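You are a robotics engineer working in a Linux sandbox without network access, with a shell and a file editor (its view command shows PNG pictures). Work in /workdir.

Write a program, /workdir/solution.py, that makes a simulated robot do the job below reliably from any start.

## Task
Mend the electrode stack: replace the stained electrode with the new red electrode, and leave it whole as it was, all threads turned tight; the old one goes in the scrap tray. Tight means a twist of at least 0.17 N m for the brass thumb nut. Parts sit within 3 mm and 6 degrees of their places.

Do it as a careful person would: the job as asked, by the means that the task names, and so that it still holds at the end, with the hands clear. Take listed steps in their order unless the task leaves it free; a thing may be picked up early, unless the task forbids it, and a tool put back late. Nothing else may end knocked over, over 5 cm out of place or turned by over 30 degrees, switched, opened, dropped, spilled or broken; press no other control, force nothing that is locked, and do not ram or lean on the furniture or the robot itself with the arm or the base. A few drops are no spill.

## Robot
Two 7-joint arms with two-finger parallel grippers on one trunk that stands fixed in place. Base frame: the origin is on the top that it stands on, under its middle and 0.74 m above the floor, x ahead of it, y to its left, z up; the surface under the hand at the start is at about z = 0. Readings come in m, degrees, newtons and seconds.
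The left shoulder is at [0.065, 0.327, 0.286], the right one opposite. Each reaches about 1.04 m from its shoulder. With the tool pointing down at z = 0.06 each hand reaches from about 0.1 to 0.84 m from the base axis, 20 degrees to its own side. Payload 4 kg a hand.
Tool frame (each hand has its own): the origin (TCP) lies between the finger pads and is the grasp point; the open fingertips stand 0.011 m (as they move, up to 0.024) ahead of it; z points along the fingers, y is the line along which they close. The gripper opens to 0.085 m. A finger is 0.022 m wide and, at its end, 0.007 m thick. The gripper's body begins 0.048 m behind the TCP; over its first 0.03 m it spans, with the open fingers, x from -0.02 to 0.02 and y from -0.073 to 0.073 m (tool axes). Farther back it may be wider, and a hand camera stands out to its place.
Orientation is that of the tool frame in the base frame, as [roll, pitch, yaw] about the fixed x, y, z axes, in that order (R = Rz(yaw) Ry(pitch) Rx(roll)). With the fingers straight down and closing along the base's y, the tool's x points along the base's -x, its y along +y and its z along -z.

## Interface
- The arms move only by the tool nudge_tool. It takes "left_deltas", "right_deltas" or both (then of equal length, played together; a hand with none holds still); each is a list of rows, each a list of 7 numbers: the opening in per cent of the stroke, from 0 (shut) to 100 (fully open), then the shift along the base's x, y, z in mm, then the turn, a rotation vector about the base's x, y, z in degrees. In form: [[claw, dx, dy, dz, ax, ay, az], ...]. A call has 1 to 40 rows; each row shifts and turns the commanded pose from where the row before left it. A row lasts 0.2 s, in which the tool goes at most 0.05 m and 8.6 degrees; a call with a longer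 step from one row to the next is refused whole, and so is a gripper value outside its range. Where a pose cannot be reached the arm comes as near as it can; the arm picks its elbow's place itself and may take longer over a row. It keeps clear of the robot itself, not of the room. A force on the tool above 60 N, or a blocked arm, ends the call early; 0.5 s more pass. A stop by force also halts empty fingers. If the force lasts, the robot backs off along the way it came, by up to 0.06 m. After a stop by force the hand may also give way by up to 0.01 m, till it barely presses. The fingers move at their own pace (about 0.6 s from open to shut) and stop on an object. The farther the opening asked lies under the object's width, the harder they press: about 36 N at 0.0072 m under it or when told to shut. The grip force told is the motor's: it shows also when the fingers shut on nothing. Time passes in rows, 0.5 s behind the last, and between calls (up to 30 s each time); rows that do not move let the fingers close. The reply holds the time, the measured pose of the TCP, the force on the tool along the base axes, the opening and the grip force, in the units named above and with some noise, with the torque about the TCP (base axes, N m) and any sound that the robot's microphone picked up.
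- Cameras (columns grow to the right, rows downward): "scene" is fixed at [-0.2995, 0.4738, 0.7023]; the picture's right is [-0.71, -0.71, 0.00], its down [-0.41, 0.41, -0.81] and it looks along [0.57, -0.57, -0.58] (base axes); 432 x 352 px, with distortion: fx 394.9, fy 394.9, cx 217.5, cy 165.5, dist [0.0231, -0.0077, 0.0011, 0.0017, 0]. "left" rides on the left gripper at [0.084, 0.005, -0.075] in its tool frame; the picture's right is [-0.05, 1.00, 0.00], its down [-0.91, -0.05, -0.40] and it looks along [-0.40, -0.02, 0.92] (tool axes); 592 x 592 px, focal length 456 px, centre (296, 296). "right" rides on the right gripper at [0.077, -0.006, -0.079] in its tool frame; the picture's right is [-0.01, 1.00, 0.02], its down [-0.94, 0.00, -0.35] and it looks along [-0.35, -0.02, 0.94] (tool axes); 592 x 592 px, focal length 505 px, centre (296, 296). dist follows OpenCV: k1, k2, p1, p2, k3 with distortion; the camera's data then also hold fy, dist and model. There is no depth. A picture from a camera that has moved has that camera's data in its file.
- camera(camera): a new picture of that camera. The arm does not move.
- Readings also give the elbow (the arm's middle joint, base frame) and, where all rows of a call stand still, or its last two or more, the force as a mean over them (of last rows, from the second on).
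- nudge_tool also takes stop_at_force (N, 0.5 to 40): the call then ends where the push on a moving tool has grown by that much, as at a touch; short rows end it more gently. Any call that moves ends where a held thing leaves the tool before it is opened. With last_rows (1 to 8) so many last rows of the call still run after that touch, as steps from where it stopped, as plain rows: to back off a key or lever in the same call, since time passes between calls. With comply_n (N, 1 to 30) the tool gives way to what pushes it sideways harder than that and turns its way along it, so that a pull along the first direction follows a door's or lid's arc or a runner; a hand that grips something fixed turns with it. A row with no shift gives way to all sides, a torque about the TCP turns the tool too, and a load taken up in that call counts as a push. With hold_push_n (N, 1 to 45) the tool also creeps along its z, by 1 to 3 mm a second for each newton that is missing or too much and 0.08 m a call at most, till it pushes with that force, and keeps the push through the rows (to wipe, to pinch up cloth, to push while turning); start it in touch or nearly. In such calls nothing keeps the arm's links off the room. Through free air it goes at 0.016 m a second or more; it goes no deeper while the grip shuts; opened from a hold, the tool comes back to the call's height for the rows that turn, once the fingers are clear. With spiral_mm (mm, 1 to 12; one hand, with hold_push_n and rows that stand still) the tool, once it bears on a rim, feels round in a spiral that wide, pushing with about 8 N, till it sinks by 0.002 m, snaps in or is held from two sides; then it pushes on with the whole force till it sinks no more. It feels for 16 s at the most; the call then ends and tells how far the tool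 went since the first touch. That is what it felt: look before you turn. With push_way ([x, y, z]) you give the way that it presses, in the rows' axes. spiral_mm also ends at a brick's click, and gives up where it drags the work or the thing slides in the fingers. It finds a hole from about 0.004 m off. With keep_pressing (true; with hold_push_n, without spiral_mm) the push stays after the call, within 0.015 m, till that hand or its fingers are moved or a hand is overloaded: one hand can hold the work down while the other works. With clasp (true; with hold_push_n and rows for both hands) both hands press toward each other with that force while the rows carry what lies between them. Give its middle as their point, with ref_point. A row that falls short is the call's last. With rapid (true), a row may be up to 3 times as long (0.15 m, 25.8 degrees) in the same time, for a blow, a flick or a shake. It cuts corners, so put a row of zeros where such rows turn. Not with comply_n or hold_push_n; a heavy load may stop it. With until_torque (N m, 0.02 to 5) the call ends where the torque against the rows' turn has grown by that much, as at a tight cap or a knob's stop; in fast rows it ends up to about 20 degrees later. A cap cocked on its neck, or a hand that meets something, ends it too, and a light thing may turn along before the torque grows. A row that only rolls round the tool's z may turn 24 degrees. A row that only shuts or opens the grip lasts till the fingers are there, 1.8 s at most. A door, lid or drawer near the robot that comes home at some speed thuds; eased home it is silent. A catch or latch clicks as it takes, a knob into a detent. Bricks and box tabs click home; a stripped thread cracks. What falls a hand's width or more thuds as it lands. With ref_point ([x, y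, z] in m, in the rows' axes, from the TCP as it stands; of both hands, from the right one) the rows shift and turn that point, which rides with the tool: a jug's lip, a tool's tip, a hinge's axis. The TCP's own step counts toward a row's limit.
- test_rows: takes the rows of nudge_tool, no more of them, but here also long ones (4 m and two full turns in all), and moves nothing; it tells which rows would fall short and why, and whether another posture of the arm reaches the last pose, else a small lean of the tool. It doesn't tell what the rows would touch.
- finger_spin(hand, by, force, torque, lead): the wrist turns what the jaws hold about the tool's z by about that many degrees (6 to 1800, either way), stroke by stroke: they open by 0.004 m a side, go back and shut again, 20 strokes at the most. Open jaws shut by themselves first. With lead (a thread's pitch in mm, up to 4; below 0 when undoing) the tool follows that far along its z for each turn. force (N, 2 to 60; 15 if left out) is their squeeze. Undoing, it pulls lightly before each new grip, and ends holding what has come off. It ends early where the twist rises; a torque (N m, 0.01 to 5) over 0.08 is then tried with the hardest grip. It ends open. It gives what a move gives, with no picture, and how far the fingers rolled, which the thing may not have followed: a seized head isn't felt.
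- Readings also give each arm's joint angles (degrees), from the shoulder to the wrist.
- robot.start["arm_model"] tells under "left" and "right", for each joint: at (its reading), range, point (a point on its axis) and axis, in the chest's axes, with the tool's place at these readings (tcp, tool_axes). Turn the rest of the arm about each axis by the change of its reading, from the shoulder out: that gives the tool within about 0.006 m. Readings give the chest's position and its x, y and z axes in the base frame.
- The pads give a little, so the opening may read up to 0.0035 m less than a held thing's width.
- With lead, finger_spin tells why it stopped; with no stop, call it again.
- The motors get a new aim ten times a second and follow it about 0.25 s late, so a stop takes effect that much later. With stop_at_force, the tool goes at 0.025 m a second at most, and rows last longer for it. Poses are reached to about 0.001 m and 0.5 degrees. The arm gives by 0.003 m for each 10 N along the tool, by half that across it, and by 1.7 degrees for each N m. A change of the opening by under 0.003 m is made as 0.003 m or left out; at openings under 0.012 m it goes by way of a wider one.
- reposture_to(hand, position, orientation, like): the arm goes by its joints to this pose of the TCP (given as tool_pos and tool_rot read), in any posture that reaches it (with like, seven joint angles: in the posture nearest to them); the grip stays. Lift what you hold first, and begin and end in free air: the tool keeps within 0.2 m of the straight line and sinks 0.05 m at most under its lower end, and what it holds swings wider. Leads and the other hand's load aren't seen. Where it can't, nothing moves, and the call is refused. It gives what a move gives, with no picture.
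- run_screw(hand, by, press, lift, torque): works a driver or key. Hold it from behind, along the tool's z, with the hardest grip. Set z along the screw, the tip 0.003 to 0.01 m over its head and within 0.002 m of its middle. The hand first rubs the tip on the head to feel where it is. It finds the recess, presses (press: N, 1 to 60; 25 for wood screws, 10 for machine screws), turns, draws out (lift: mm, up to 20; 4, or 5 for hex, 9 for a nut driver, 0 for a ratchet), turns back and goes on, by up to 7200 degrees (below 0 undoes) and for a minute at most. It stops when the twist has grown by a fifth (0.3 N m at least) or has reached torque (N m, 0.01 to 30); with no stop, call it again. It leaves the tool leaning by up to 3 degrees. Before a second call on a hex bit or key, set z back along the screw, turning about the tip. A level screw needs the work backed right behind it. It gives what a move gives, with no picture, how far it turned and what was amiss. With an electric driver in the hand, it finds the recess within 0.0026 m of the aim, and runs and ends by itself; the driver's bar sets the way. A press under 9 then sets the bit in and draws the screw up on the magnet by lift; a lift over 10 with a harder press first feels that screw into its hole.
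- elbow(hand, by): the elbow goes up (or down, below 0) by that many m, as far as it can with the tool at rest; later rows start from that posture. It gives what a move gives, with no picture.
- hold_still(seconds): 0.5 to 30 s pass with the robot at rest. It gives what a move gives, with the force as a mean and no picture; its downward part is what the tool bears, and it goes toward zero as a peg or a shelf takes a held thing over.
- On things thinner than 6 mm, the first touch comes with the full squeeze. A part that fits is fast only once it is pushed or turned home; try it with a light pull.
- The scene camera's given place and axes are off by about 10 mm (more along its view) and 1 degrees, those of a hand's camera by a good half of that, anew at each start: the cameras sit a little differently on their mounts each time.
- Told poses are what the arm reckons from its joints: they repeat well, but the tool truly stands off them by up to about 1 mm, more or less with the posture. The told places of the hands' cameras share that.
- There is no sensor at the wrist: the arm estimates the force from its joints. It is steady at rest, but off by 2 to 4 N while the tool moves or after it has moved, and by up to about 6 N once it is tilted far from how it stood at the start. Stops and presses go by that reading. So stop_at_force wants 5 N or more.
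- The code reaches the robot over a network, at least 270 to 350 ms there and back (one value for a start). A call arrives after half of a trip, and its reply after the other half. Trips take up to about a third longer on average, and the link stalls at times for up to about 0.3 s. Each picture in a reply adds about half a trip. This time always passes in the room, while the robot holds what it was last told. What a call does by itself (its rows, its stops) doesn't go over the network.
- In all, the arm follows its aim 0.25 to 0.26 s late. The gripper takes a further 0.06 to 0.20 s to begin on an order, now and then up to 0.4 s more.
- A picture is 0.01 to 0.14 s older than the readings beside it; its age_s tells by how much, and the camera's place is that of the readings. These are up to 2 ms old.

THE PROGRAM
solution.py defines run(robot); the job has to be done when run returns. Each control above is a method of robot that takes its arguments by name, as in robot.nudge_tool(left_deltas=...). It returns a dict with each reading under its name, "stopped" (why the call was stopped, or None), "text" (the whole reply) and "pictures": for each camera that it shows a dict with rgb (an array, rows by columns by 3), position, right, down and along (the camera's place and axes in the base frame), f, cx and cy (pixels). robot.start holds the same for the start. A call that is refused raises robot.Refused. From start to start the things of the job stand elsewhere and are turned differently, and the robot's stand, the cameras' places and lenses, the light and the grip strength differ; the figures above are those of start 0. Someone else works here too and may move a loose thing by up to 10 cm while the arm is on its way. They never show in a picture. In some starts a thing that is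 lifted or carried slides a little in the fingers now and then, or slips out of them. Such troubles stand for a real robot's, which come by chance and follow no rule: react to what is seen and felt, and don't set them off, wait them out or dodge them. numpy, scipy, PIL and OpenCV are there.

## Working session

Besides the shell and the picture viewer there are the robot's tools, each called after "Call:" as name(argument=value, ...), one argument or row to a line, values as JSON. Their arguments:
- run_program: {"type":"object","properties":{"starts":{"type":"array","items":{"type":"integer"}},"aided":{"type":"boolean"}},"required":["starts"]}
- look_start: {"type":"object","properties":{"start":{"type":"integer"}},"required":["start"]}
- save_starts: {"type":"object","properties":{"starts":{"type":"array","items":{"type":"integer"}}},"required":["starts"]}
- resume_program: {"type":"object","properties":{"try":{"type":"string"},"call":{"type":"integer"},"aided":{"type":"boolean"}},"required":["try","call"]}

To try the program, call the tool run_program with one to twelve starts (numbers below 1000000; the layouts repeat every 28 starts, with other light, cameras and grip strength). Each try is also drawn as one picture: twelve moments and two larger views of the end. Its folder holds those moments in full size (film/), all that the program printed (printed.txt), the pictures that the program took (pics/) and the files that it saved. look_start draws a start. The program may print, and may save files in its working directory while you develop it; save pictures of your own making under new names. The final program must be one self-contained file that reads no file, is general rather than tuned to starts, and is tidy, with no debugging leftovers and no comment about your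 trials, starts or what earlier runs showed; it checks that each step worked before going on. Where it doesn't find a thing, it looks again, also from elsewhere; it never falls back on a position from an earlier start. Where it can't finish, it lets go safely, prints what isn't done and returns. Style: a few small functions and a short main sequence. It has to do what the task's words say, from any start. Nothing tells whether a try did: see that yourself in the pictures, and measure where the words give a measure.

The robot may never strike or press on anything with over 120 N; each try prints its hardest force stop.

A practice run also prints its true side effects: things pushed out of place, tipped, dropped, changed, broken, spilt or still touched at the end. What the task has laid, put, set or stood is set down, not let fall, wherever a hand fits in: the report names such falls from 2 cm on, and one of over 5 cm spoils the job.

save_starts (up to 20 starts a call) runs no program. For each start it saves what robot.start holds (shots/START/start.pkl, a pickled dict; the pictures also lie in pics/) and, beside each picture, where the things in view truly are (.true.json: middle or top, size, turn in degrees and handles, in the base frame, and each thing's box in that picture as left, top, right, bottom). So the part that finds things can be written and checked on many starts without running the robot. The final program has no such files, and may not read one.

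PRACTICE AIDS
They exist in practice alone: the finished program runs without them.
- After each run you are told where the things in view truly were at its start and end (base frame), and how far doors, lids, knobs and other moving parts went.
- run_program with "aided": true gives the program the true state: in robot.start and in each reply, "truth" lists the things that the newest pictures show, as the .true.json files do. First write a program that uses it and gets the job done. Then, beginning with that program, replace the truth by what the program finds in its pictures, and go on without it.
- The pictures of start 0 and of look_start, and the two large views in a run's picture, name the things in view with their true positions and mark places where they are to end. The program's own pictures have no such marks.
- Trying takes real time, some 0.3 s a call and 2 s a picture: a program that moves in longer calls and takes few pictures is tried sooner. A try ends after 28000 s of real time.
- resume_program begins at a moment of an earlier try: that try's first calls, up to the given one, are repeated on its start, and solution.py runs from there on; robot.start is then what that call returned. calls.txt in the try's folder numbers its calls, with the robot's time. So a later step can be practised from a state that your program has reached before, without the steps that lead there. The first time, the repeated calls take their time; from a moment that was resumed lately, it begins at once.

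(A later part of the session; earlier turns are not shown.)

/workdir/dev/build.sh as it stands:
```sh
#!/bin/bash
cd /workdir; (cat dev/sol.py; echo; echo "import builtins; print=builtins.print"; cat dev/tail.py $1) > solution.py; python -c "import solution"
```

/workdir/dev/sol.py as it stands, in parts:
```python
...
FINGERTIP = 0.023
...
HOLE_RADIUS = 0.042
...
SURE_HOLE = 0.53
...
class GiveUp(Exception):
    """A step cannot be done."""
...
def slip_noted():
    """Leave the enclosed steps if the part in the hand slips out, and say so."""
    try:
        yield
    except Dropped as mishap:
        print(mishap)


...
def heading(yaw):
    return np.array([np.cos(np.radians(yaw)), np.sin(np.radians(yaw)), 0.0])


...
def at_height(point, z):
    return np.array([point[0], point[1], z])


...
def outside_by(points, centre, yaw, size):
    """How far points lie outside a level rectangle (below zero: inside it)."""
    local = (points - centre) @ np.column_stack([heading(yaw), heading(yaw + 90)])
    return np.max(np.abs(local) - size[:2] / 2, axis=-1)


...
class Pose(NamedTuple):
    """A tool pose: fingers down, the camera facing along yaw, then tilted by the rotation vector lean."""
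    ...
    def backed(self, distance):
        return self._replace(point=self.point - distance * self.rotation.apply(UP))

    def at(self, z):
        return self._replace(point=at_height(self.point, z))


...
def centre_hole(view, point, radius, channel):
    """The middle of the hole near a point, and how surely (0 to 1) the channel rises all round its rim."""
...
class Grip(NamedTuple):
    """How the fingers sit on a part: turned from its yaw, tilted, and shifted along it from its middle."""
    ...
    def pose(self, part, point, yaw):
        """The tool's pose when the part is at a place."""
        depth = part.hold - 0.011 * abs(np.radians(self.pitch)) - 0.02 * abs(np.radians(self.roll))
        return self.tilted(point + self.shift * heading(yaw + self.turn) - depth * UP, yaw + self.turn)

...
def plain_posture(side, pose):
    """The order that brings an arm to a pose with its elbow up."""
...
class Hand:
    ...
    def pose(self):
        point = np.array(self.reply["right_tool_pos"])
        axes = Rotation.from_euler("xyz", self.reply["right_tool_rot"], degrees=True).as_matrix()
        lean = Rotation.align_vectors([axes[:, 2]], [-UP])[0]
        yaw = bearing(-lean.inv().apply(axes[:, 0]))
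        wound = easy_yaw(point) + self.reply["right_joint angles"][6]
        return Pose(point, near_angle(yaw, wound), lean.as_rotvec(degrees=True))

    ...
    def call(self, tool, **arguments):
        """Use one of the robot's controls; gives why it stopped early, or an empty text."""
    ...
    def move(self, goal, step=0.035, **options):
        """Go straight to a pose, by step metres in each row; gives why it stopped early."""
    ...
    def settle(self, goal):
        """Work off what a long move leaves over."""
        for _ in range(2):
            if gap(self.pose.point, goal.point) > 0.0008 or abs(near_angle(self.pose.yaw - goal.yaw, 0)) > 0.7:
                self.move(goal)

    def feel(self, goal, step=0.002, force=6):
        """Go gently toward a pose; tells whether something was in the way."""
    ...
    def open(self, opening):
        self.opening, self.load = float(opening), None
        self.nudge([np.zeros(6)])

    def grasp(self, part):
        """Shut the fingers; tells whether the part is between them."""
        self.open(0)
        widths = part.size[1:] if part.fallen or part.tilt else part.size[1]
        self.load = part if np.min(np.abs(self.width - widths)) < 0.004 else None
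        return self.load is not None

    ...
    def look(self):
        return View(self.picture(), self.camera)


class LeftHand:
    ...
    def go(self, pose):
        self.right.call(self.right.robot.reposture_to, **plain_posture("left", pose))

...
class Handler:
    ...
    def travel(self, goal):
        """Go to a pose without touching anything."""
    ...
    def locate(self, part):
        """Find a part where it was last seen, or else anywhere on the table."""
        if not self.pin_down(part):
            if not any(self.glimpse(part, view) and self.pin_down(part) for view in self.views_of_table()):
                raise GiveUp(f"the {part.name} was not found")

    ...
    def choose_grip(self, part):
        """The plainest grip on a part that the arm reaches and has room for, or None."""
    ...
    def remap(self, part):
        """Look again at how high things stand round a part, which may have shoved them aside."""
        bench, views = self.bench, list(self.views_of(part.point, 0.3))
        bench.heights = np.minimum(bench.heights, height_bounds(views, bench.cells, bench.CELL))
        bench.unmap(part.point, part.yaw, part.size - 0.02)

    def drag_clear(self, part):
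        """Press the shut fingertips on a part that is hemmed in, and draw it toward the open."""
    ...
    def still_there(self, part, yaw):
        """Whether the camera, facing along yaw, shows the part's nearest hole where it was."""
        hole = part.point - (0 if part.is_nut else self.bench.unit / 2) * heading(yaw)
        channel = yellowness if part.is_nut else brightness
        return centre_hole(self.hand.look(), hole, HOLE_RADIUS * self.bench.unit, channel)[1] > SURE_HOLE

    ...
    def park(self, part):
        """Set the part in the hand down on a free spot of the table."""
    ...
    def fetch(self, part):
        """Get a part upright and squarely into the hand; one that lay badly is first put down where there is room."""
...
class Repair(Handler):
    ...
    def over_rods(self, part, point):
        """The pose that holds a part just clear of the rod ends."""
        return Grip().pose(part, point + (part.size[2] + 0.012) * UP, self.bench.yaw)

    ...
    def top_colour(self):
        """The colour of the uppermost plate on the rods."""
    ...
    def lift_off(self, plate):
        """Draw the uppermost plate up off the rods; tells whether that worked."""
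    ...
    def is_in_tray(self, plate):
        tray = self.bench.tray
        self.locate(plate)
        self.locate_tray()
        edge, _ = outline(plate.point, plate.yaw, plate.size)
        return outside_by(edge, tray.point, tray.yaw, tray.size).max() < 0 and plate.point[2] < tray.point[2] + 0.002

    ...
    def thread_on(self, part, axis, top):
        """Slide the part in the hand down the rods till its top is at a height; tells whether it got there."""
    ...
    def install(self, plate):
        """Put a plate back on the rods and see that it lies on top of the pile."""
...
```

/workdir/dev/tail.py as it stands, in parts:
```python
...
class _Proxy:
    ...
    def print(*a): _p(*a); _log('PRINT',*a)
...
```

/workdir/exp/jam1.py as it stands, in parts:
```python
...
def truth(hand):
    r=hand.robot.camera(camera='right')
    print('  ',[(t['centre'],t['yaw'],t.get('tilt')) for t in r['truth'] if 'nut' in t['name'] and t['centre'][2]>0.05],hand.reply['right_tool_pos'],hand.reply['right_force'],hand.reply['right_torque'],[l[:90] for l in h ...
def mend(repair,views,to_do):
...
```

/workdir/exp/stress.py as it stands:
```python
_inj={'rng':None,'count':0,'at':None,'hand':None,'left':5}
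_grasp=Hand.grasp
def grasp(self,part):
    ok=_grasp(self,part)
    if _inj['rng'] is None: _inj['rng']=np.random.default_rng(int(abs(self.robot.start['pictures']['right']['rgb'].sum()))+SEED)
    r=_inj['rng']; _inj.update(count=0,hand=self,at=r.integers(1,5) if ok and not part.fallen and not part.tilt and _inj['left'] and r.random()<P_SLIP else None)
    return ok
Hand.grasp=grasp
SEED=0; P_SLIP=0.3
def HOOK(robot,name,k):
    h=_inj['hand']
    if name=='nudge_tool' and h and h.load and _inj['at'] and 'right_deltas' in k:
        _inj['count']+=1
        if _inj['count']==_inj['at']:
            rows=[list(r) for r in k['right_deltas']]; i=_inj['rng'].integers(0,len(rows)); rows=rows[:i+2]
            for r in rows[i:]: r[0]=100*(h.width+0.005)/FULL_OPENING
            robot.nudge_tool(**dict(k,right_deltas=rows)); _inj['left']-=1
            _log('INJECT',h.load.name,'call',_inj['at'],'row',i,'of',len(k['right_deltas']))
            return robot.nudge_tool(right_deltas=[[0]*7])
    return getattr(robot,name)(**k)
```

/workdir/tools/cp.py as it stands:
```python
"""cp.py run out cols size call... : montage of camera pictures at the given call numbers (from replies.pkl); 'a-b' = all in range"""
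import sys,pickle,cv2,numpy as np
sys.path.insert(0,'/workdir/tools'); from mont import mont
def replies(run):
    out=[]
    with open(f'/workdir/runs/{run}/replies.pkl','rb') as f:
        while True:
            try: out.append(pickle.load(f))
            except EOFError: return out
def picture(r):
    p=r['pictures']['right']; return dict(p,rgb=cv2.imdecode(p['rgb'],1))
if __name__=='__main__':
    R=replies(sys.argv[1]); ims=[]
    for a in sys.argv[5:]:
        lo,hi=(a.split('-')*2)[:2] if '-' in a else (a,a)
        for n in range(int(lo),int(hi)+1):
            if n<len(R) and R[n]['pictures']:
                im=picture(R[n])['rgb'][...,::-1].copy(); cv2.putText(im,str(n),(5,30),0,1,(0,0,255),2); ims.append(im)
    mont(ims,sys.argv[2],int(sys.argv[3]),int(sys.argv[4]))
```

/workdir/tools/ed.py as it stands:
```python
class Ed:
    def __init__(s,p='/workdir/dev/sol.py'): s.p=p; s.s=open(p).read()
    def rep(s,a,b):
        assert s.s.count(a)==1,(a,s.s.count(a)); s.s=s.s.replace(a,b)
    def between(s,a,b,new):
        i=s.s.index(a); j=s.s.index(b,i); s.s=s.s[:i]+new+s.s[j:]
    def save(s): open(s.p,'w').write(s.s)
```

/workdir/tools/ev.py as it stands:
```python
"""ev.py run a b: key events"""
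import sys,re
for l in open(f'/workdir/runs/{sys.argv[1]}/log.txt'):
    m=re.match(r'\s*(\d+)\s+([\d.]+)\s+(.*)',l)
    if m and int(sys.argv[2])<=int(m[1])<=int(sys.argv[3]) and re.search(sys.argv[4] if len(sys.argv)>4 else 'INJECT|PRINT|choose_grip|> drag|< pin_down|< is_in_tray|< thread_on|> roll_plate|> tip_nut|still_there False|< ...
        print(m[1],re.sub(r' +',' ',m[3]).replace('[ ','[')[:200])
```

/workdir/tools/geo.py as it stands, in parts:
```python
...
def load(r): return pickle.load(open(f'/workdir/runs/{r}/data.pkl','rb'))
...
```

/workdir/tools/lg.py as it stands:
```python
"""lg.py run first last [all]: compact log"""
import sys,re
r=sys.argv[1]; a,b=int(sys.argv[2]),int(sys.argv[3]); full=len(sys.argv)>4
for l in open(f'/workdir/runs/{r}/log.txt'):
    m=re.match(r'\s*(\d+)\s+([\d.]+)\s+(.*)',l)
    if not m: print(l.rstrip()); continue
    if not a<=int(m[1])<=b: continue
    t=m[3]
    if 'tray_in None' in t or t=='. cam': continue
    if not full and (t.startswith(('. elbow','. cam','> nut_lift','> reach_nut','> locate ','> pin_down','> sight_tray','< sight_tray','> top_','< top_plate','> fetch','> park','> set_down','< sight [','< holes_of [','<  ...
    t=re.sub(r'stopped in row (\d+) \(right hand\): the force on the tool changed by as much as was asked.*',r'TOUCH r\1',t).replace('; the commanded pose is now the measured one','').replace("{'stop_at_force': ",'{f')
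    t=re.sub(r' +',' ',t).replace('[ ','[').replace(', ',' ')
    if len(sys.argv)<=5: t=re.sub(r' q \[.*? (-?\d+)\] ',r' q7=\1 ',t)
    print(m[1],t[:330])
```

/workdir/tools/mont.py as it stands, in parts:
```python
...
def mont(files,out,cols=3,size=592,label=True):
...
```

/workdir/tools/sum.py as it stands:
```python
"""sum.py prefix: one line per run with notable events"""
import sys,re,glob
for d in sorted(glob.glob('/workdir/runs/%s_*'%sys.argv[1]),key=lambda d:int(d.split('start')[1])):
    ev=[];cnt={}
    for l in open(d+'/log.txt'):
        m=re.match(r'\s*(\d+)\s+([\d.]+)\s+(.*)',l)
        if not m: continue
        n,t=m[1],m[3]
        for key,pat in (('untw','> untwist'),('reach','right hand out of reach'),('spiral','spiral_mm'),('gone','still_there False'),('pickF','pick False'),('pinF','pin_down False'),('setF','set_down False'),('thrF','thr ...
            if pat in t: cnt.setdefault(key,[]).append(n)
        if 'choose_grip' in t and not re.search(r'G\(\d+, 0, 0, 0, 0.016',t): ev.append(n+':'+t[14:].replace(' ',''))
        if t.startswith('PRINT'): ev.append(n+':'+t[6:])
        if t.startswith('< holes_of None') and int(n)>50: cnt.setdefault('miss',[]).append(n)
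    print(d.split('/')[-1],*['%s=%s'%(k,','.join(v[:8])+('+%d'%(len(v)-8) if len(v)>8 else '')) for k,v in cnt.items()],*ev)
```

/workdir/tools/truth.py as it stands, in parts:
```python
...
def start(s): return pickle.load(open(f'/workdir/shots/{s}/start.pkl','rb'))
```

View /tmp/m.png

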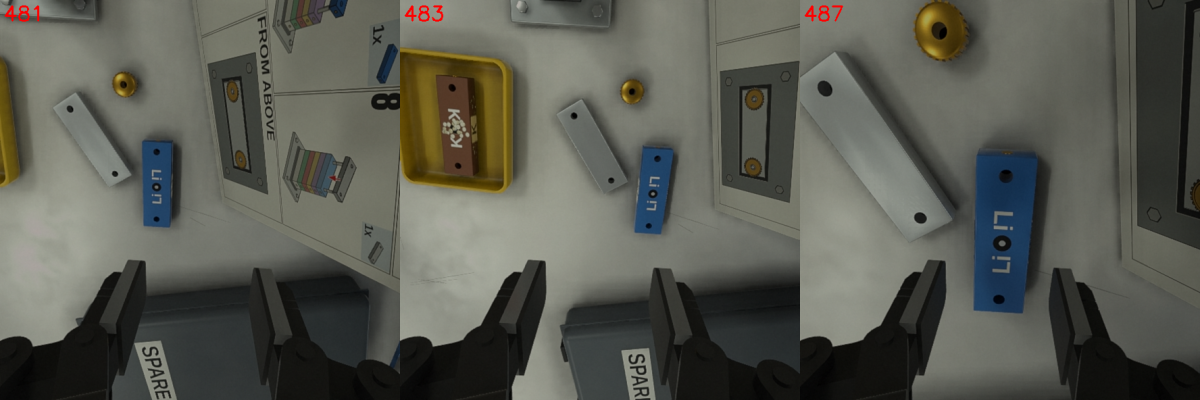

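View /tmp/m2.png

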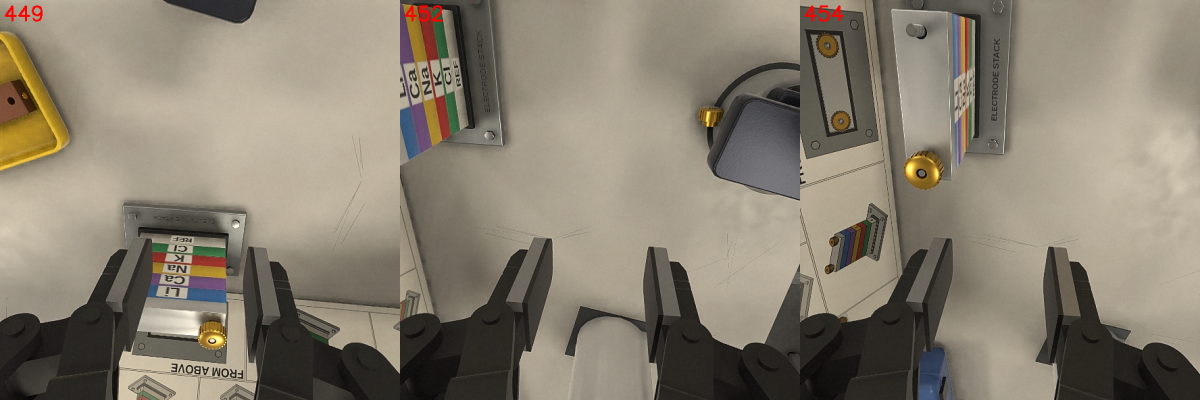

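```bash
cd /workdir && for f in $(grep -l "hardest press" runs/0*/log.txt); do echo $f; grep "hardest press" $f | sed -E 's/^ *([0-9]+) .*(hardest press[^;]*N.*stops so far: [0-9]+).*/\1 \2/' | awk '{k=$0; sub(/^[0-9]+ /,"",k); if(k!=p) print; p=k}' | head; done; n=$(grep -m1 "hardest press" runs/044_start70/log.txt | awk '{print $1}'); python tools/lg.py 044_start70 $((n-8)) $((n+6)) all q | cut -c1-330
```

```text
runs/044_start70/log.txt
296 hardest press of base, trunk or arm so far: 63 N stops so far: 1
331 hardest press of base, trunk or arm so far: 66 N stops so far: 2
335 hardest press of base, trunk or arm so far: 66 N stops so far: 3
288 . nudge 0 [0.4204 -0.0004 0.4384] [180.0 -0.2 -75.1] F [-0.4 -0.3 1.7] w 0.0155 q [55 27 26 49 -12 106 -110] e0.66 LEFT [0.4067 0.0472 0.42] [19.4 -90.0 85.4] [1.6 -2.6 -1.7] 0.0453 [118 -43 96 136 -100 38 161] [0.2021 0.5722 0.6001]
289 . nudge 0 [0.4203 -0.0005 0.4385] [180.0 -0.2 -75.1] F [-0.6 -0.3 1.3] w 0.0155 q [55 27 26 49 -12 106 -110] e0.66 LEFT [0.4068 0.0474 0.4199] [-173.8 -90.0 -81.3] [1.7 -2.7 -1.8] 0.0155 [118 -43 96 137 -100 38 161] [0.2009 0.5718 0.6]
290 . nudge 1 [0.4203 -0.0005 0.4384] [180.0 -0.2 -75.1] F [0.4 -0.3 1.8] w 0.0456 q [55 27 26 49 -12 106 -110] e0.66
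291 . nudge 2 [0.4198 -0.0001 0.4782] [-179.9 -0.2 -75.1] F [0.1 -0.9 1.8] w 0.0456 q [52 29 26 36 -13 116 -110] e0.65
292 . nudge 0 [0.4198 -0.0002 0.478 ] [180.0 -0.2 -75.1] F [0.1 -0.9 2.1] w 0.0456 q [52 29 26 36 -14 116 -110] e0.65 LEFT [0.407 0.0481 0.4206] [90.3 0.0 15.0] [1.3 -0.8 -3.0] 0.0155 [119 -57 84 136 -109 19 81] [0.237 0.632 0.519]
293 . nudge 8 {f6} [0.42 -0.0003 0.4384] [-179.8 0.2 -75.1] F [-0.5 0.5 1.0] w 0.0456 q [55 26 26 50 -12 106 -110] e0.66
294 . nudge 1 [0.4207 -0.0004 0.4384] [-179.7 0.1 -75.2] F [1.5 1.3 2.3] w 0.0291 q [55 26 26 49 -12 106 -110] e0.66
295 . nudge 0 [0.4199 -0. 0.438 ] [-179.8 0.2 -75.1] F [-0.9 0.7 2.1] w 0.0291 q [55 26 26 50 -12 106 -110] e0.66 LEFT [0.4069 0.048 0.4199] [90.3 -0.1 15.0] [0.2 -2.1 -1.9] 0.045 [119 -57 84 136 -109 19 82] [0.2371 0.632 0.5199]
296 . nudge 0 [0.42 -0. 0.438] [-179.8 0.2 -75.1] F [-1.4 0.9 2.4] w 0.0291 q [55 26 26 50 -12 106 -110] e0.66 the left upper arm leant on something up to 64 N hardest press of base trunk or arm so far: 63 N stops so far: 1 stopped in row 5 (left hand): the arm was blocked (upper arm on something outside) LEFT [0.3969 0.0712 0.4
296 > untwist
297 . nudge 1 [0.42 -0. 0.4379] [-179.8 0.2 -75.1] F [-1.5 0.9 2.4] w 0.0291 q [55 26 26 50 -12 106 -110] e0.66 hardest press of base trunk or arm so far: 63 N stops so far: 1
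298 . repos 0 [0.4454 -0.3269 0.3893] [-180.0 -0.1 -0.1] F [-0.4 0.9 1.8] w 0.0291 q [2 10 2 81 0 90 0] e0.70 hardest press of base trunk or arm so far: 63 N stops so far: 1
299 . repos 0 [0.4454 -0.3268 0.3895] [179.9 -0.1 -0.1] F [-0.7 1.0 1.9] w 0.0291 q [2 10 2 81 0 90 0] e0.70 hardest press of base trunk or arm so far: 63 N stops so far: 1 LEFT [0.1198 0.6203 0.4999] [179.8 -0.2 0.0] [1.5 -1.2 -3.8] 0.045 [-66 0 13 71 0 109 79] [0.054 0.3309 0.707]
299 > park <red electrode [0.42 -0. 0.4383] 335.0 fallen TILT90>
299 < free_spot [[0.324 -0.204 0.0118] -145.9683]
299 > set_down <red electrode [0.42 -0. 0.4383] 335.0 fallen TILT90> [0.324 -0.204 0.0118] -145.9683
300 . nudge 1 [0.445 -0.3266 0.37 ] [179.9 -0.1 -0.1] F [-1.2 0.9 1.8] w 0.0291 q [2 10 2 84 0 86 0] e0.70 hardest press of base trunk or arm so far: 63 N stops so far: 1
301 . nudge 5 [0.3233 -0.2043 0.37 ] [-179.9 0.2 34.2] F [-0.6 -0.2 1.1] w 0.0291 q [14 -2 -11 97 0 85 10] e0.71 hardest press of base trunk or arm so far: 63 N stops so far: 1
302 . nudge 9 [0.3251 -0.2044 0.062 ] [180.0 -0.1 34.0] F [-1.3 -0.4 1.4] w 0.0291 q [19 26 -8 134 9 21 -1] e0.67 hardest press of base trunk or arm so far: 63 N stops so far: 1
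```

```bash
cd /workdir && grep -h "repos" runs/044_start70/log.txt | grep LEFT | sed -E 's/^ *([0-9]+).*LEFT/\1/'; echo; for d in runs/041_* runs/044_*; do echo -n "${d: -2} "; grep -h "repos" $d/log.txt | grep LEFT | sed -E 's/^ *([0-9]+).*LEFT.*0\.0[0-9]+ (\[[-0-9 ]+\]).*/\2/' | tr -s ' ' | tr '\n' ' '; echo; done; python - <<'EOF'
import pickle,glob
s=pickle.load(open(glob.glob('/workdir/shots/*/start.pkl')[0],'rb'))
m=s['arm_model']['left']; print(m if not isinstance(m,dict) else {k:v for k,v in m.items()})
EOF
```

```text
2 [0.1197, 0.6199, 0.4998] [-180.0, 0.0, -0.1] [1.4, -2.2, -3.0] 0.0853 [-70   0   9  71   0 109  79] [0.0538, 0.3298, 0.7071]
284 [0.3861, 0.1258, 0.4204] [121.6, -90.0, -16.5] [0.0, -2.6, -2.6] 0.0853 [100 -45  93 137 -77  42 143] [0.1209, 0.6191, 0.586]
299 [0.1198, 0.6203, 0.4999] [179.8, -0.2, 0.0] [1.5, -1.2, -3.8] 0.045 [-66   0  13  71   0 109  79] [0.054, 0.3309, 0.707]
323 [0.3866, 0.125, 0.4201] [-161.1, -89.9, -94.1] [0.1, -1.7, -2.2] 0.045 [100 -45  93 137 -76  43 142] [0.1229, 0.6182, 0.5862]
338 [0.12, 0.62, 0.5005] [179.9, -0.2, -0.1] [1.6, -1.3, -2.4] 0.045 [-68   0  11  71   0 109  79] [0.054, 0.3311, 0.7068]

56 [-82 0 -4 71 0 109 78] 
57 [-64 0 15 71 0 109 79] 
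58 [-65 -1 13 72 0 109 78] 
59 [-68 0 11 71 0 109 79] 
60 [-67 -1 11 72 0 109 78] 
61 [-65 0 14 71 0 109 78] 
62 [-55 -1 23 72 0 109 78] 
63 [-68 0 11 72 0 109 78] 
64 [-52 -1 27 72 0 109 78] 
65 [-67 0 11 71 0 109 78] 
66 [-54 -1 24 72 0 109 78] [ 99 -45 93 137 -76 43 142] [-60 -1 19 72 0 109 78] [100 -46 93 137 -76 42 143] [-64 0 14 71 0 109 79] 
67 [-84 0 -6 71 0 109 79] [ 99 -45 94 137 -76 43 142] [-70 0 9 71 0 109 79] 
68 [-68 0 11 71 0 109 78] [100 -46 93 137 -76 42 143] [-70 0 8 71 0 109 78] [100 -46 93 137 -76 42 143] [-66 0 12 72 0 109 78] 
69 [-51 -1 28 72 0 109 78] 
70 [-70 0 9 71 0 109 79] [100 -45 93 137 -77 42 143] [-66 0 13 71 0 109 79] [100 -45 93 137 -76 43 142] [-68 0 11 71 0 109 79] 
71 [-58 -1 21 72 0 109 78] 
72 [-66 -1 13 72 0 109 79] 
73 [-55 -1 24 72 0 109 78] [100 -45 93 137 -77 43 143] [-69 0 10 71 0 109 78] [100 -45 94 137 -76 43 143] [-66 -1 13 72 0 109 79] 
{'at': [38.04, 10.58, -0.35, 78.28, 0.04, 91.11, 141.52], 'range': [[-175.0, 175.0], [-126.0, 126.0], [-175.0, 175.0], [2.0, 145.0], [-175.0, 175.0], [-117.0, 117.0], [-175.0, 175.0]], 'point': [[0.06, 0.33, -0.1283], [0.0633, 0.3342, 0.0], [0.0977, 0.3154, 0.2068], [0.1242, 0.2866, 0.4136], [0.2836, 0.1523, 0.4178], [0.3665, 0.0864, 0.4199], [0.3664, 0.0861, 0.2524]], 'axis': [[0.0, 0.0, -1.0], [0.6162, 0.7876, 0.0], [0.1447, -0.1132, 0.983], [0.6209, 0.7839, -0.0011], [0.7838, -0.6207, 0.0198], [0.6209, 0.7839, -0.0005], [0.0, -0.0006, -1.0]], 'slides': [False, False, False, False, False, False, False], 'tcp': [0.3664, 0.086, 0.1104], 'tool_axes': [[-1.0, -0.0017, 0.0], [-0.0017, 1.0, -0.0006], [0.0, -0.0006, -1.0]]}
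```

```bash
cd /workdir && grep -h "leant" runs/044_start70/log.txt | sed -E 's/^ *([0-9]+).* e0\.[0-9]+/\1/' | cut -c1-400; ls runs/044_start70/film | head -20; python - <<'EOF'
import sys,glob,cv2; sys.path.insert(0,'/workdir/tools'); from mont import mont
fs=sorted(glob.glob('/workdir/runs/044_start70/film/*.png'))
ims=[cv2.imread(f) for f in fs[:1]+fs[6:8]]+[cv2.imread(f) for f in sorted(glob.glob('/workdir/runs/044_start70/pics/000_left.png'))]
mont(ims,'/tmp/m.png',2,480)
EOF
```

```text
296 the left upper arm leant on something, up to 64 N hardest press of base, trunk or arm so far: 63 N stops so far: 1 stopped in row 5 (left hand): the arm was blocked (upper arm on something outside); the commanded pose is now the measured one LEFT [0.3969, 0.0712, 0.4167] [92.3, -2.1, 15.0] [1.4, -2.3, -1.2] 0.045 [114 -62  77 137 -97  10  71] [0.22, 0.663, 0.4877]
331 the left upper arm leant on something, up to 67 N hardest press of base, trunk or arm so far: 66 N stops so far: 2 stopped in row 19 (left hand): the arm was blocked (upper arm on something outside); the commanded pose is now the measured one LEFT [0.4078, 0.0486, 0.4165] [92.6, 42.3, 17.3] [0.7, -3.0, -3.0] 0.0291 [ 120  -63   78  136 -127   10   57] [0.2528, 0.6469, 0.4851]
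333 the left upper arm leant on something, up to 45 N hardest press of base, trunk or arm so far: 66 N stops so far: 2
334 the left upper arm leant on something, up to 48 N hardest press of base, trunk or arm so far: 66 N stops so far: 2 LEFT [0.4018, 0.0462, 0.4128] [93.7, 41.6, 17.4] [0.8, -3.6, -3.1] 0.045 [ 120  -62   78  136 -126    9   57] [0.2529, 0.6459, 0.4869]
335 the left upper arm leant on something, up to 61 N hardest press of base, trunk or arm so far: 66 N stops so far: 3 stopped in row 3 (left hand): the arm was blocked (upper arm on something outside); the commanded pose is now the measured one LEFT [0.4005, 0.052, 0.4144] [94.8, 40.5, 18.1] [0.0, -1.4, -3.0] 0.045 [ 118  -63   75  136 -125    6   56] [0.246, 0.6521, 0.483]
336 the left upper arm leant on something, up to 10 N hardest press of base, trunk or arm so far: 66 N stops so far: 3
337 the left upper arm leant on something, up to 10 N hardest press of base, trunk or arm so far: 66 N stops so far: 3
338 the left upper arm leant on something, up to 15 N hardest press of base, trunk or arm so far: 66 N stops so far: 3 LEFT [0.12, 0.62, 0.5005] [179.9, -0.2, -0.1] [1.6, -1.3, -2.4] 0.045 [-68   0  11  71   0 109  79] [0.054, 0.3311, 0.7068]
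00_0s.png
01_28s.png
02_53s.png
03_81s.png
04_175s.png
05_392s.png
06_512s.png
07_632s.png
08_783s.png
09_970s.png
10_1193s.png
11_1406s.png
```

View /tmp/m.png

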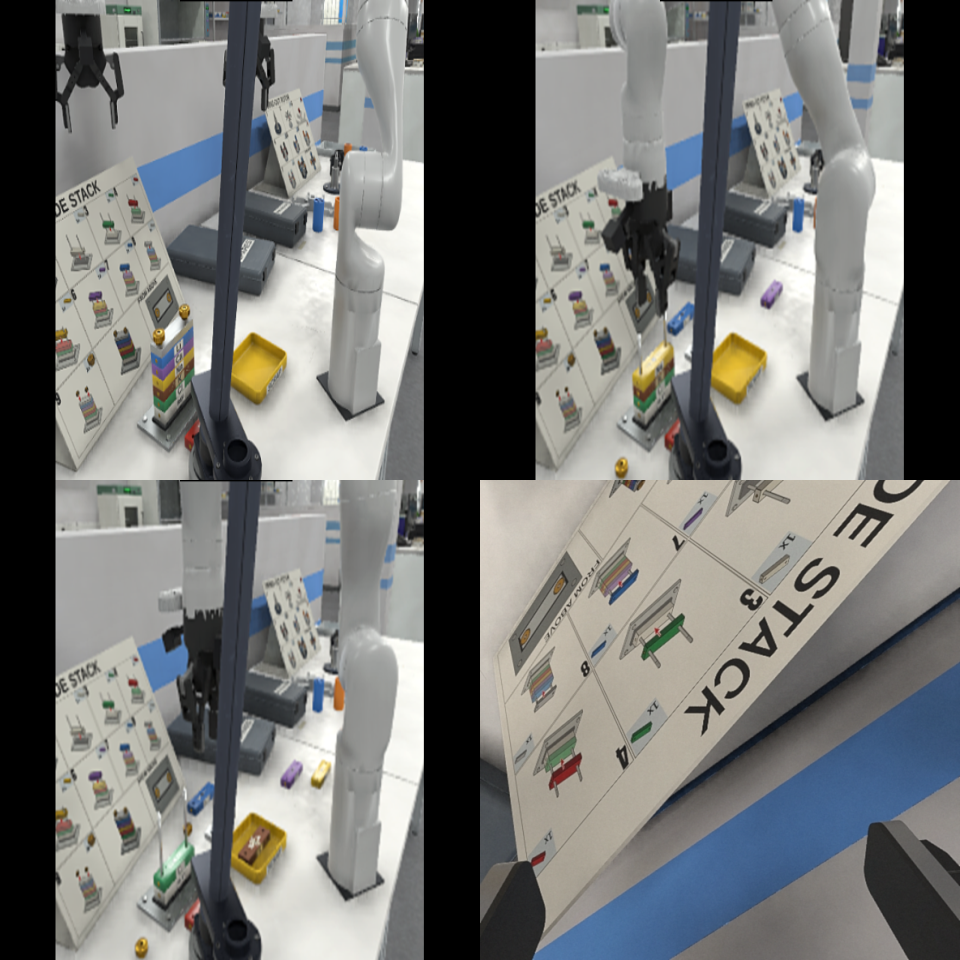

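```bash
cd /workdir && cat > /tmp/e8.py <<'EOF'
import sys; sys.path.insert(0,'/workdir/tools')
from ed import Ed
e=Ed()
e.rep('''HANDOVER = Pose(np.array([0.42, 0.0, 0.42]), 105)
''','''HANDOVER = Pose(np.array([0.42, 0.0, 0.42]), 105)
LEFT_REACHING_ACROSS = [-68, 21, -58, 132, -82, 73, 143]
''')
e.rep('''def plain_posture(side, pose):
    """The order that brings an arm to a pose with its elbow up."""''','''def plain_posture(side, pose, like=None):
    """The order that brings an arm to a pose with its elbow up, or with its joints like the given ones."""''')
e.rep('    like = [mirror * way,','    like = like or [mirror * way,')
e.rep('''    def go(self, pose):
        self.right.call(self.right.robot.reposture_to, **plain_posture("left", pose))''','''    def go(self, pose, like=None):
        self.right.call(self.right.robot.reposture_to, **plain_posture("left", pose, like))''')
e.rep('left.go(take.backed(0.08))','left.go(take.backed(0.08), LEFT_REACHING_ACROSS)')
e.rep('''    def hides(self''','''    def mark(self, point, yaw, size):
        """Put something low that was felt but not seen into the map of heights."""
        self.heights = np.maximum(self.heights, 0.02 * (outside_by(self.cells, point, yaw, size) < 0))

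    def hides(self''')
e.rep('self.bench.heights[outside_by(self.bench.cells, point, yaw, part.size) < 0.01] = 0.03','self.bench.mark(point, yaw, part.size + 0.02)')
e.between('    def still_there','    def free_spot','''    def still_there(self, part, yaw):
        """Whether the camera, facing along yaw, shows the part's nearest hole where it was; a fallen one may not."""
        hole = part.point - (0 if part.is_nut else self.bench.unit / 2) * heading(yaw)
        channel, radius = yellowness if part.is_nut else brightness, HOLE_RADIUS * self.bench.unit
        return part.fallen or centre_hole(self.hand.look(), hole, radius, channel)[1] > SURE_HOLE

    def reach_round(self, part, pose):
        """Lower the open fingers to a pose; tells whether they got there with the part between them."""
        hand = self.hand
        if not self.still_there(part, pose.yaw):
            return False
        if hand.feel(pose, 0.004):
            hand.move(hand.pose.backed(0.0015))
        if not self.still_there(part, pose.yaw):
            return False
        blocked = hand.height > pose.point[2] + 0.005
        if blocked:
            self.bench.mark(pose.backed(-FINGERTIP).point, pose.yaw, np.array([0.012, part.opening + 0.016]))
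        return not blocked

    def pick(self, part):
        """Take a part off the table; tells whether it is in the hand."""
        hand = self.hand
        self.locate(part)
        grip = self.choose_grip(part)
        if grip is None:
            self.remap(part)
            self.drag_clear(part)
            return False
        self.grip, pose = grip, grip.pose(part, part.point, part.yaw)
        hand.open(part.size[1] + grip.slack)
        self.travel(pose.backed(0.045))
        hand.settle(pose.backed(0.045))
        if self.reach_round(part, pose) and not hand.grasp(part):
            hand.open(part.size[1] + grip.slack)
        hand.move(pose.backed(0.045), 0.015)
        return hand.load is part

''')
e.rep('''                self.grip = Grip()
                return
        raise GiveUp(f"the {part.name} could not be picked up")''','''                self.grip = Grip()
                return True
        raise GiveUp(f"the {part.name} could not be picked up")''')
e.rep('''            plate.fallen = False
            with slip_noted():''','''            with slip_noted():''')
e.rep('''        hand, bench, self.grip = self.hand, self.bench, Grip()
        seat, clear = at_height(bench.middle, bench.pile_top), self.over_rods(plate, bench.middle)
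''','''        hand, bench = self.hand, self.bench
        seat, clear = at_height(bench.middle, bench.pile_top), self.over_rods(plate, bench.middle)
        self.grip, plate.fallen = Grip(), False
''')
e.between('    def install','    def start_nut','''    def install(self, plate):
        """Put a plate back on the rods and see that it lies on the pile; one that slipped down them is seated anew."""
        hand, bench = self.hand, self.bench
        clear = self.over_rods(plate, bench.middle).point[2]
        without, with_it = bench.pile_top, bench.pile_top + plate.size[2]
        for _ in range(6):
            with slip_noted():
                held = self.lift_off(plate) if bench.pile_top == with_it else self.fetch(plate)
                if held and not self.thread_on(plate, bench.middle, with_it):
                    hand.move(hand.pose.at(clear), 0.005)
                    self.park(plate)
            hand.open(plate.opening)
            hand.move(hand.pose.at(max(clear, hand.height)), 0.02)
            bench.pile_top = with_it
            if self.top_colour() != plate.colour:
                bench.pile_top = without
            elif not plate.fallen:
                return bench.parts.remove(plate)
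        raise GiveUp(f"the {plate.name} does not go on the rods")

''')
e.rep('''"""Take the stained electrode off the rods and see that it ends up in the tray."""''','''"""Take the stained electrode off the rods and see that it is laid, not dropped, in the tray."""''')
e.rep('            if self.is_in_tray(plate):','            if self.is_in_tray(plate) and not plate.fallen:')
e.save()
EOF
python /tmp/e8.py; awk 'length>120{print FILENAME": "FNR": "length}' dev/sol.py
cat > tools/fin.py <<'EOF'
"""fin.py prefix: last true tilt of each part, presses, largest force"""
import sys,re,glob; sys.path[:0]=['/workdir/tools']
from cp import replies
import numpy as np
for d in sorted(glob.glob('/workdir/runs/%s_*'%sys.argv[1])):
    R=replies(d.split('/')[-1]); T={}
    for r in R:
        for t in r.get('truth') or []:
            if 'tilt' in t: T[t['name']]=t['tilt']
        nuts=[t['tilt'] for t in r.get('truth') or [] if 'nut' in t['name']]
        if len(nuts)==2: T['brass thumb nut']=max(nuts)
    F=[(np.linalg.norm(r['right_force']),n) for n,r in enumerate(R) if 'right_force' in r]
    print(d.split('/')[-1],'tilted:',{k:v for k,v in T.items() if v>2},'maxF %.0f @%d'%max(F),[l for l in R[-1]['text'].split('\n') if 'hardest' in l])
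EOF
python tools/fin.py 044; python tools/fin.py 041; python tools/sum.py 044 | sed -E 's/[0-9]+:the [a-z ]+slipped out of the fingers//g'
```

```text
044_start66 tilted: {} maxF 4 @343 []
044_start67 tilted: {} maxF 9 @389 []
044_start68 tilted: {} maxF 6 @675 []
044_start69 tilted: {'brass thumb nut': 90} maxF 4 @111 []
044_start70 tilted: {} maxF 9 @333 ['hardest press of base, trunk or arm so far: 66 N']
044_start71 tilted: {} maxF 4 @416 []
044_start72 tilted: {} maxF 5 @437 []
044_start73 tilted: {'spares case': 90} maxF 9 @323 []
041_start56 tilted: {'spares case': 180} maxF 4 @290 []
041_start57 tilted: {} maxF 5 @296 []
041_start58 tilted: {'spares case': 90} maxF 6 @104 []
041_start59 tilted: {} maxF 3 @328 []
041_start60 tilted: {} maxF 4 @215 []
041_start61 tilted: {} maxF 5 @404 []
041_start62 tilted: {} maxF 6 @355 []
041_start63 tilted: {} maxF 5 @303 []
041_start64 tilted: {} maxF 3 @380 []
041_start65 tilted: {} maxF 5 @343 []
044_start66 untw=2,335,350,416,431 hard=101,600 miss=320,322,324 lowT=607      633:calls 633 sim 2145.6 cpu 13
044_start67 untw=2,317,332 spiral=237,300,389 gone=256 pickF=257 miss=260 lowT=466,512     264:G(0,-12,0,0,0.016) 540:calls 540 sim 1614.0 cpu 12
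044_start68 untw=2,336,351,374,389,531,593,614 miss=169,171,173,175,177,179,181,183+22       518:G(150,-24,0,0,0.016) 550:G(0,-12,0,0,0.016)  580:G(0,12,0,0,0.016) 601:G(0,-12,0,0,0.016) 717:calls 717 sim 1980.9 cpu 18
044_start69 untw=2 spiral=241,390 gone=258 pickF=259 miss=439,441,443,445,447,449,452,454      454:None 463:Stopped: there is no room to take hold of the thumb nut. Not done: both nuts tight. 465:calls 465 sim 1258.9 cpu 12
044_start70 untw=2,186,281,296,320,335 miss=216,218,220,222,224,226,228,238+12 pickF=235,491,505,519,533,548,561,575+3  198:G(0,24,-14,0.028,0.008)  228:G(0,0,0,0,0.008) 248:G(0,12,0,0,0.016)    615:Stopped: the blue electrode could not be picked up. Not done: stack rebuilt with the red electrode; both nuts tight. 617:calls 617 sim 1406.2 cpu 23
044_start71 untw=2,84,417 miss=381,385,389,393,395,399,402,405 lowT=463,551     405:G(0,-12,0,0,0.016)  578:calls 578 sim 1674.1 cpu 16
044_start72 untw=2,409,438,492 spiral=316,563 miss=415,417,419,421,423,425,468,470+4     396:G(150,-24,0,0,0.016) 425:G(0,-12,0,0,0.016)  479:G(0,-12,0,0,0.016) 616:calls 616 sim 1836.9 cpu 15
044_start73 untw=2,378,393,416,431 miss=283,285,287,289,292,294,297,300+15 pickF=324      300:None 344:G(0,0,14,-0.028,0.016) 624:calls 624 sim 1776.4 cpu 16
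```

```bash
cd /workdir && python tools/nuts.py 044 | sed -E 's/ -[0-9]+[OH]?\([-0-9.]*\)//g'; for s in 66 67 71; do grep "finge" runs/044_start$s/log.txt | grep torque | sed -E "s/^ *([0-9]+) +([0-9.]+).*'torque': ([0-9.]{4}).*fingers/$s \1 \2 \3/" | tail -8; done
```

```text
66 -2520 2888 90(5.8) 360(6.3) 950(3.7) 950(1.5) 238T(0.6) 300T(0.1)
66 -3336 3039 90(6.7) 90(6.9) 360(5.8) 970(3.0) 970(0.5) 210H(0.3) 71T(-0.1) 278T(-0.4)
67 -1640 2179 360(4.3) 940(1.5) 840(-0.6) 37T(-0.9) 2T(-1.0)
67 -2040 2237 360(4.6) 950(1.7) 850(-0.9) 76T(-1.1) 1T(-0.8)
68 -2160 2062 360(4.3) 960(1.5) 742T(-0.2) 0T(-0.2)
68 -1820 2061 360(4.3) 970(1.3) 700T(0.2) 31T(-0.1)
69 -1780 2024 360(3.9) 970(1.8) 694T(-0.4)
69 -1780 0
70 -1600 0
70 -1440 0
71 -2070 2206 360(4.8) 950(1.6) 850(-0.5) 38T(-0.5) 8T(-0.6)
71 -1500 2242 360(5.4) 960(1.9) 865(-0.0) 20T(-0.3) 37T(-0.4)
72 -2190 2694 360(5.4) 950(2.4) 950(-0.4) 423T(-1.4) 11T(-1.2)
72 -1840 2702 360(5.9) 970(3.0) 970(0.1) 391T(-1.1) 11T(-0.9)
73 -2551 2100 360(5.0) 940(2.3) 799T(0.4) 1T(0.0)
73 -1660 2082 360(5.0) 950(2.2) 770T(0.0) 2T(0.2)
66 542 1694.5 0.35 rolled: 950.0 strokes: 6
66 549 1745.1 0.35 rolled: 238.0 strokes: 5 stopped: the twist at the wrist rose to the torque asked for
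66 585 1885.0 0.35 rolled: 970.0 strokes: 6
66 593 1964.3 0.35 rolled: 970.0 strokes: 6
66 600 1996.9 0.35 rolled: 210.0 strokes: 3 stopped: it turns too hard, or the strokes slip, at about 0.29 N m
66 607 2025.3 0.27 rolled: 71.0 strokes: 3 stopped: the twist at the wrist rose to the torque asked for
66 617 2088.3 0.35 rolled: 300.0 strokes: 7 stopped: the twist at the wrist rose to the torque asked for
66 627 2134.5 0.35 rolled: 278.0 strokes: 4 stopped: the twist at the wrist rose to the torque asked for
67 452 1205.5 0.35 rolled: 940.0 strokes: 6
67 459 1288.4 0.35 rolled: 840.0 strokes: 7
67 466 1313.4 0.27 rolled: 37.0 strokes: 2 stopped: the twist at the wrist rose to the torque asked for
67 498 1448.2 0.35 rolled: 950.0 strokes: 6
67 505 1531.4 0.35 rolled: 850.0 strokes: 7
67 512 1560.3 0.27 rolled: 76.0 strokes: 2 stopped: the twist at the wrist rose to the torque asked for
67 524 1584.6 0.35 rolled: 2.0 strokes: 2 stopped: the twist at the wrist rose to the torque asked for
67 534 1606.2 0.35 rolled: 1.0 strokes: 2 stopped: the twist at the wrist rose to the torque asked for
71 449 1192.6 0.35 rolled: 950.0 strokes: 6
71 456 1277.7 0.35 rolled: 850.0 strokes: 7
71 463 1303.0 0.27 rolled: 38.0 strokes: 2 stopped: the twist at the wrist rose to the torque asked for
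71 537 1509.3 0.35 rolled: 960.0 strokes: 6
71 544 1592.1 0.35 rolled: 865.0 strokes: 7
71 551 1615.3 0.27 rolled: 20.0 strokes: 2 stopped: the twist at the wrist rose to the torque asked for
71 561 1638.5 0.35 rolled: 8.0 strokes: 2 stopped: the twist at the wrist rose to the torque asked for
71 572 1666.1 0.35 rolled: 37.0 strokes: 2 stopped: the twist at the wrist rose to the torque asked for
```

```bash
cd /workdir; cp dev/sol.py dev/sol_v5.py; dev/build.sh "exp/stress.py"
```

```text
(no output)
```

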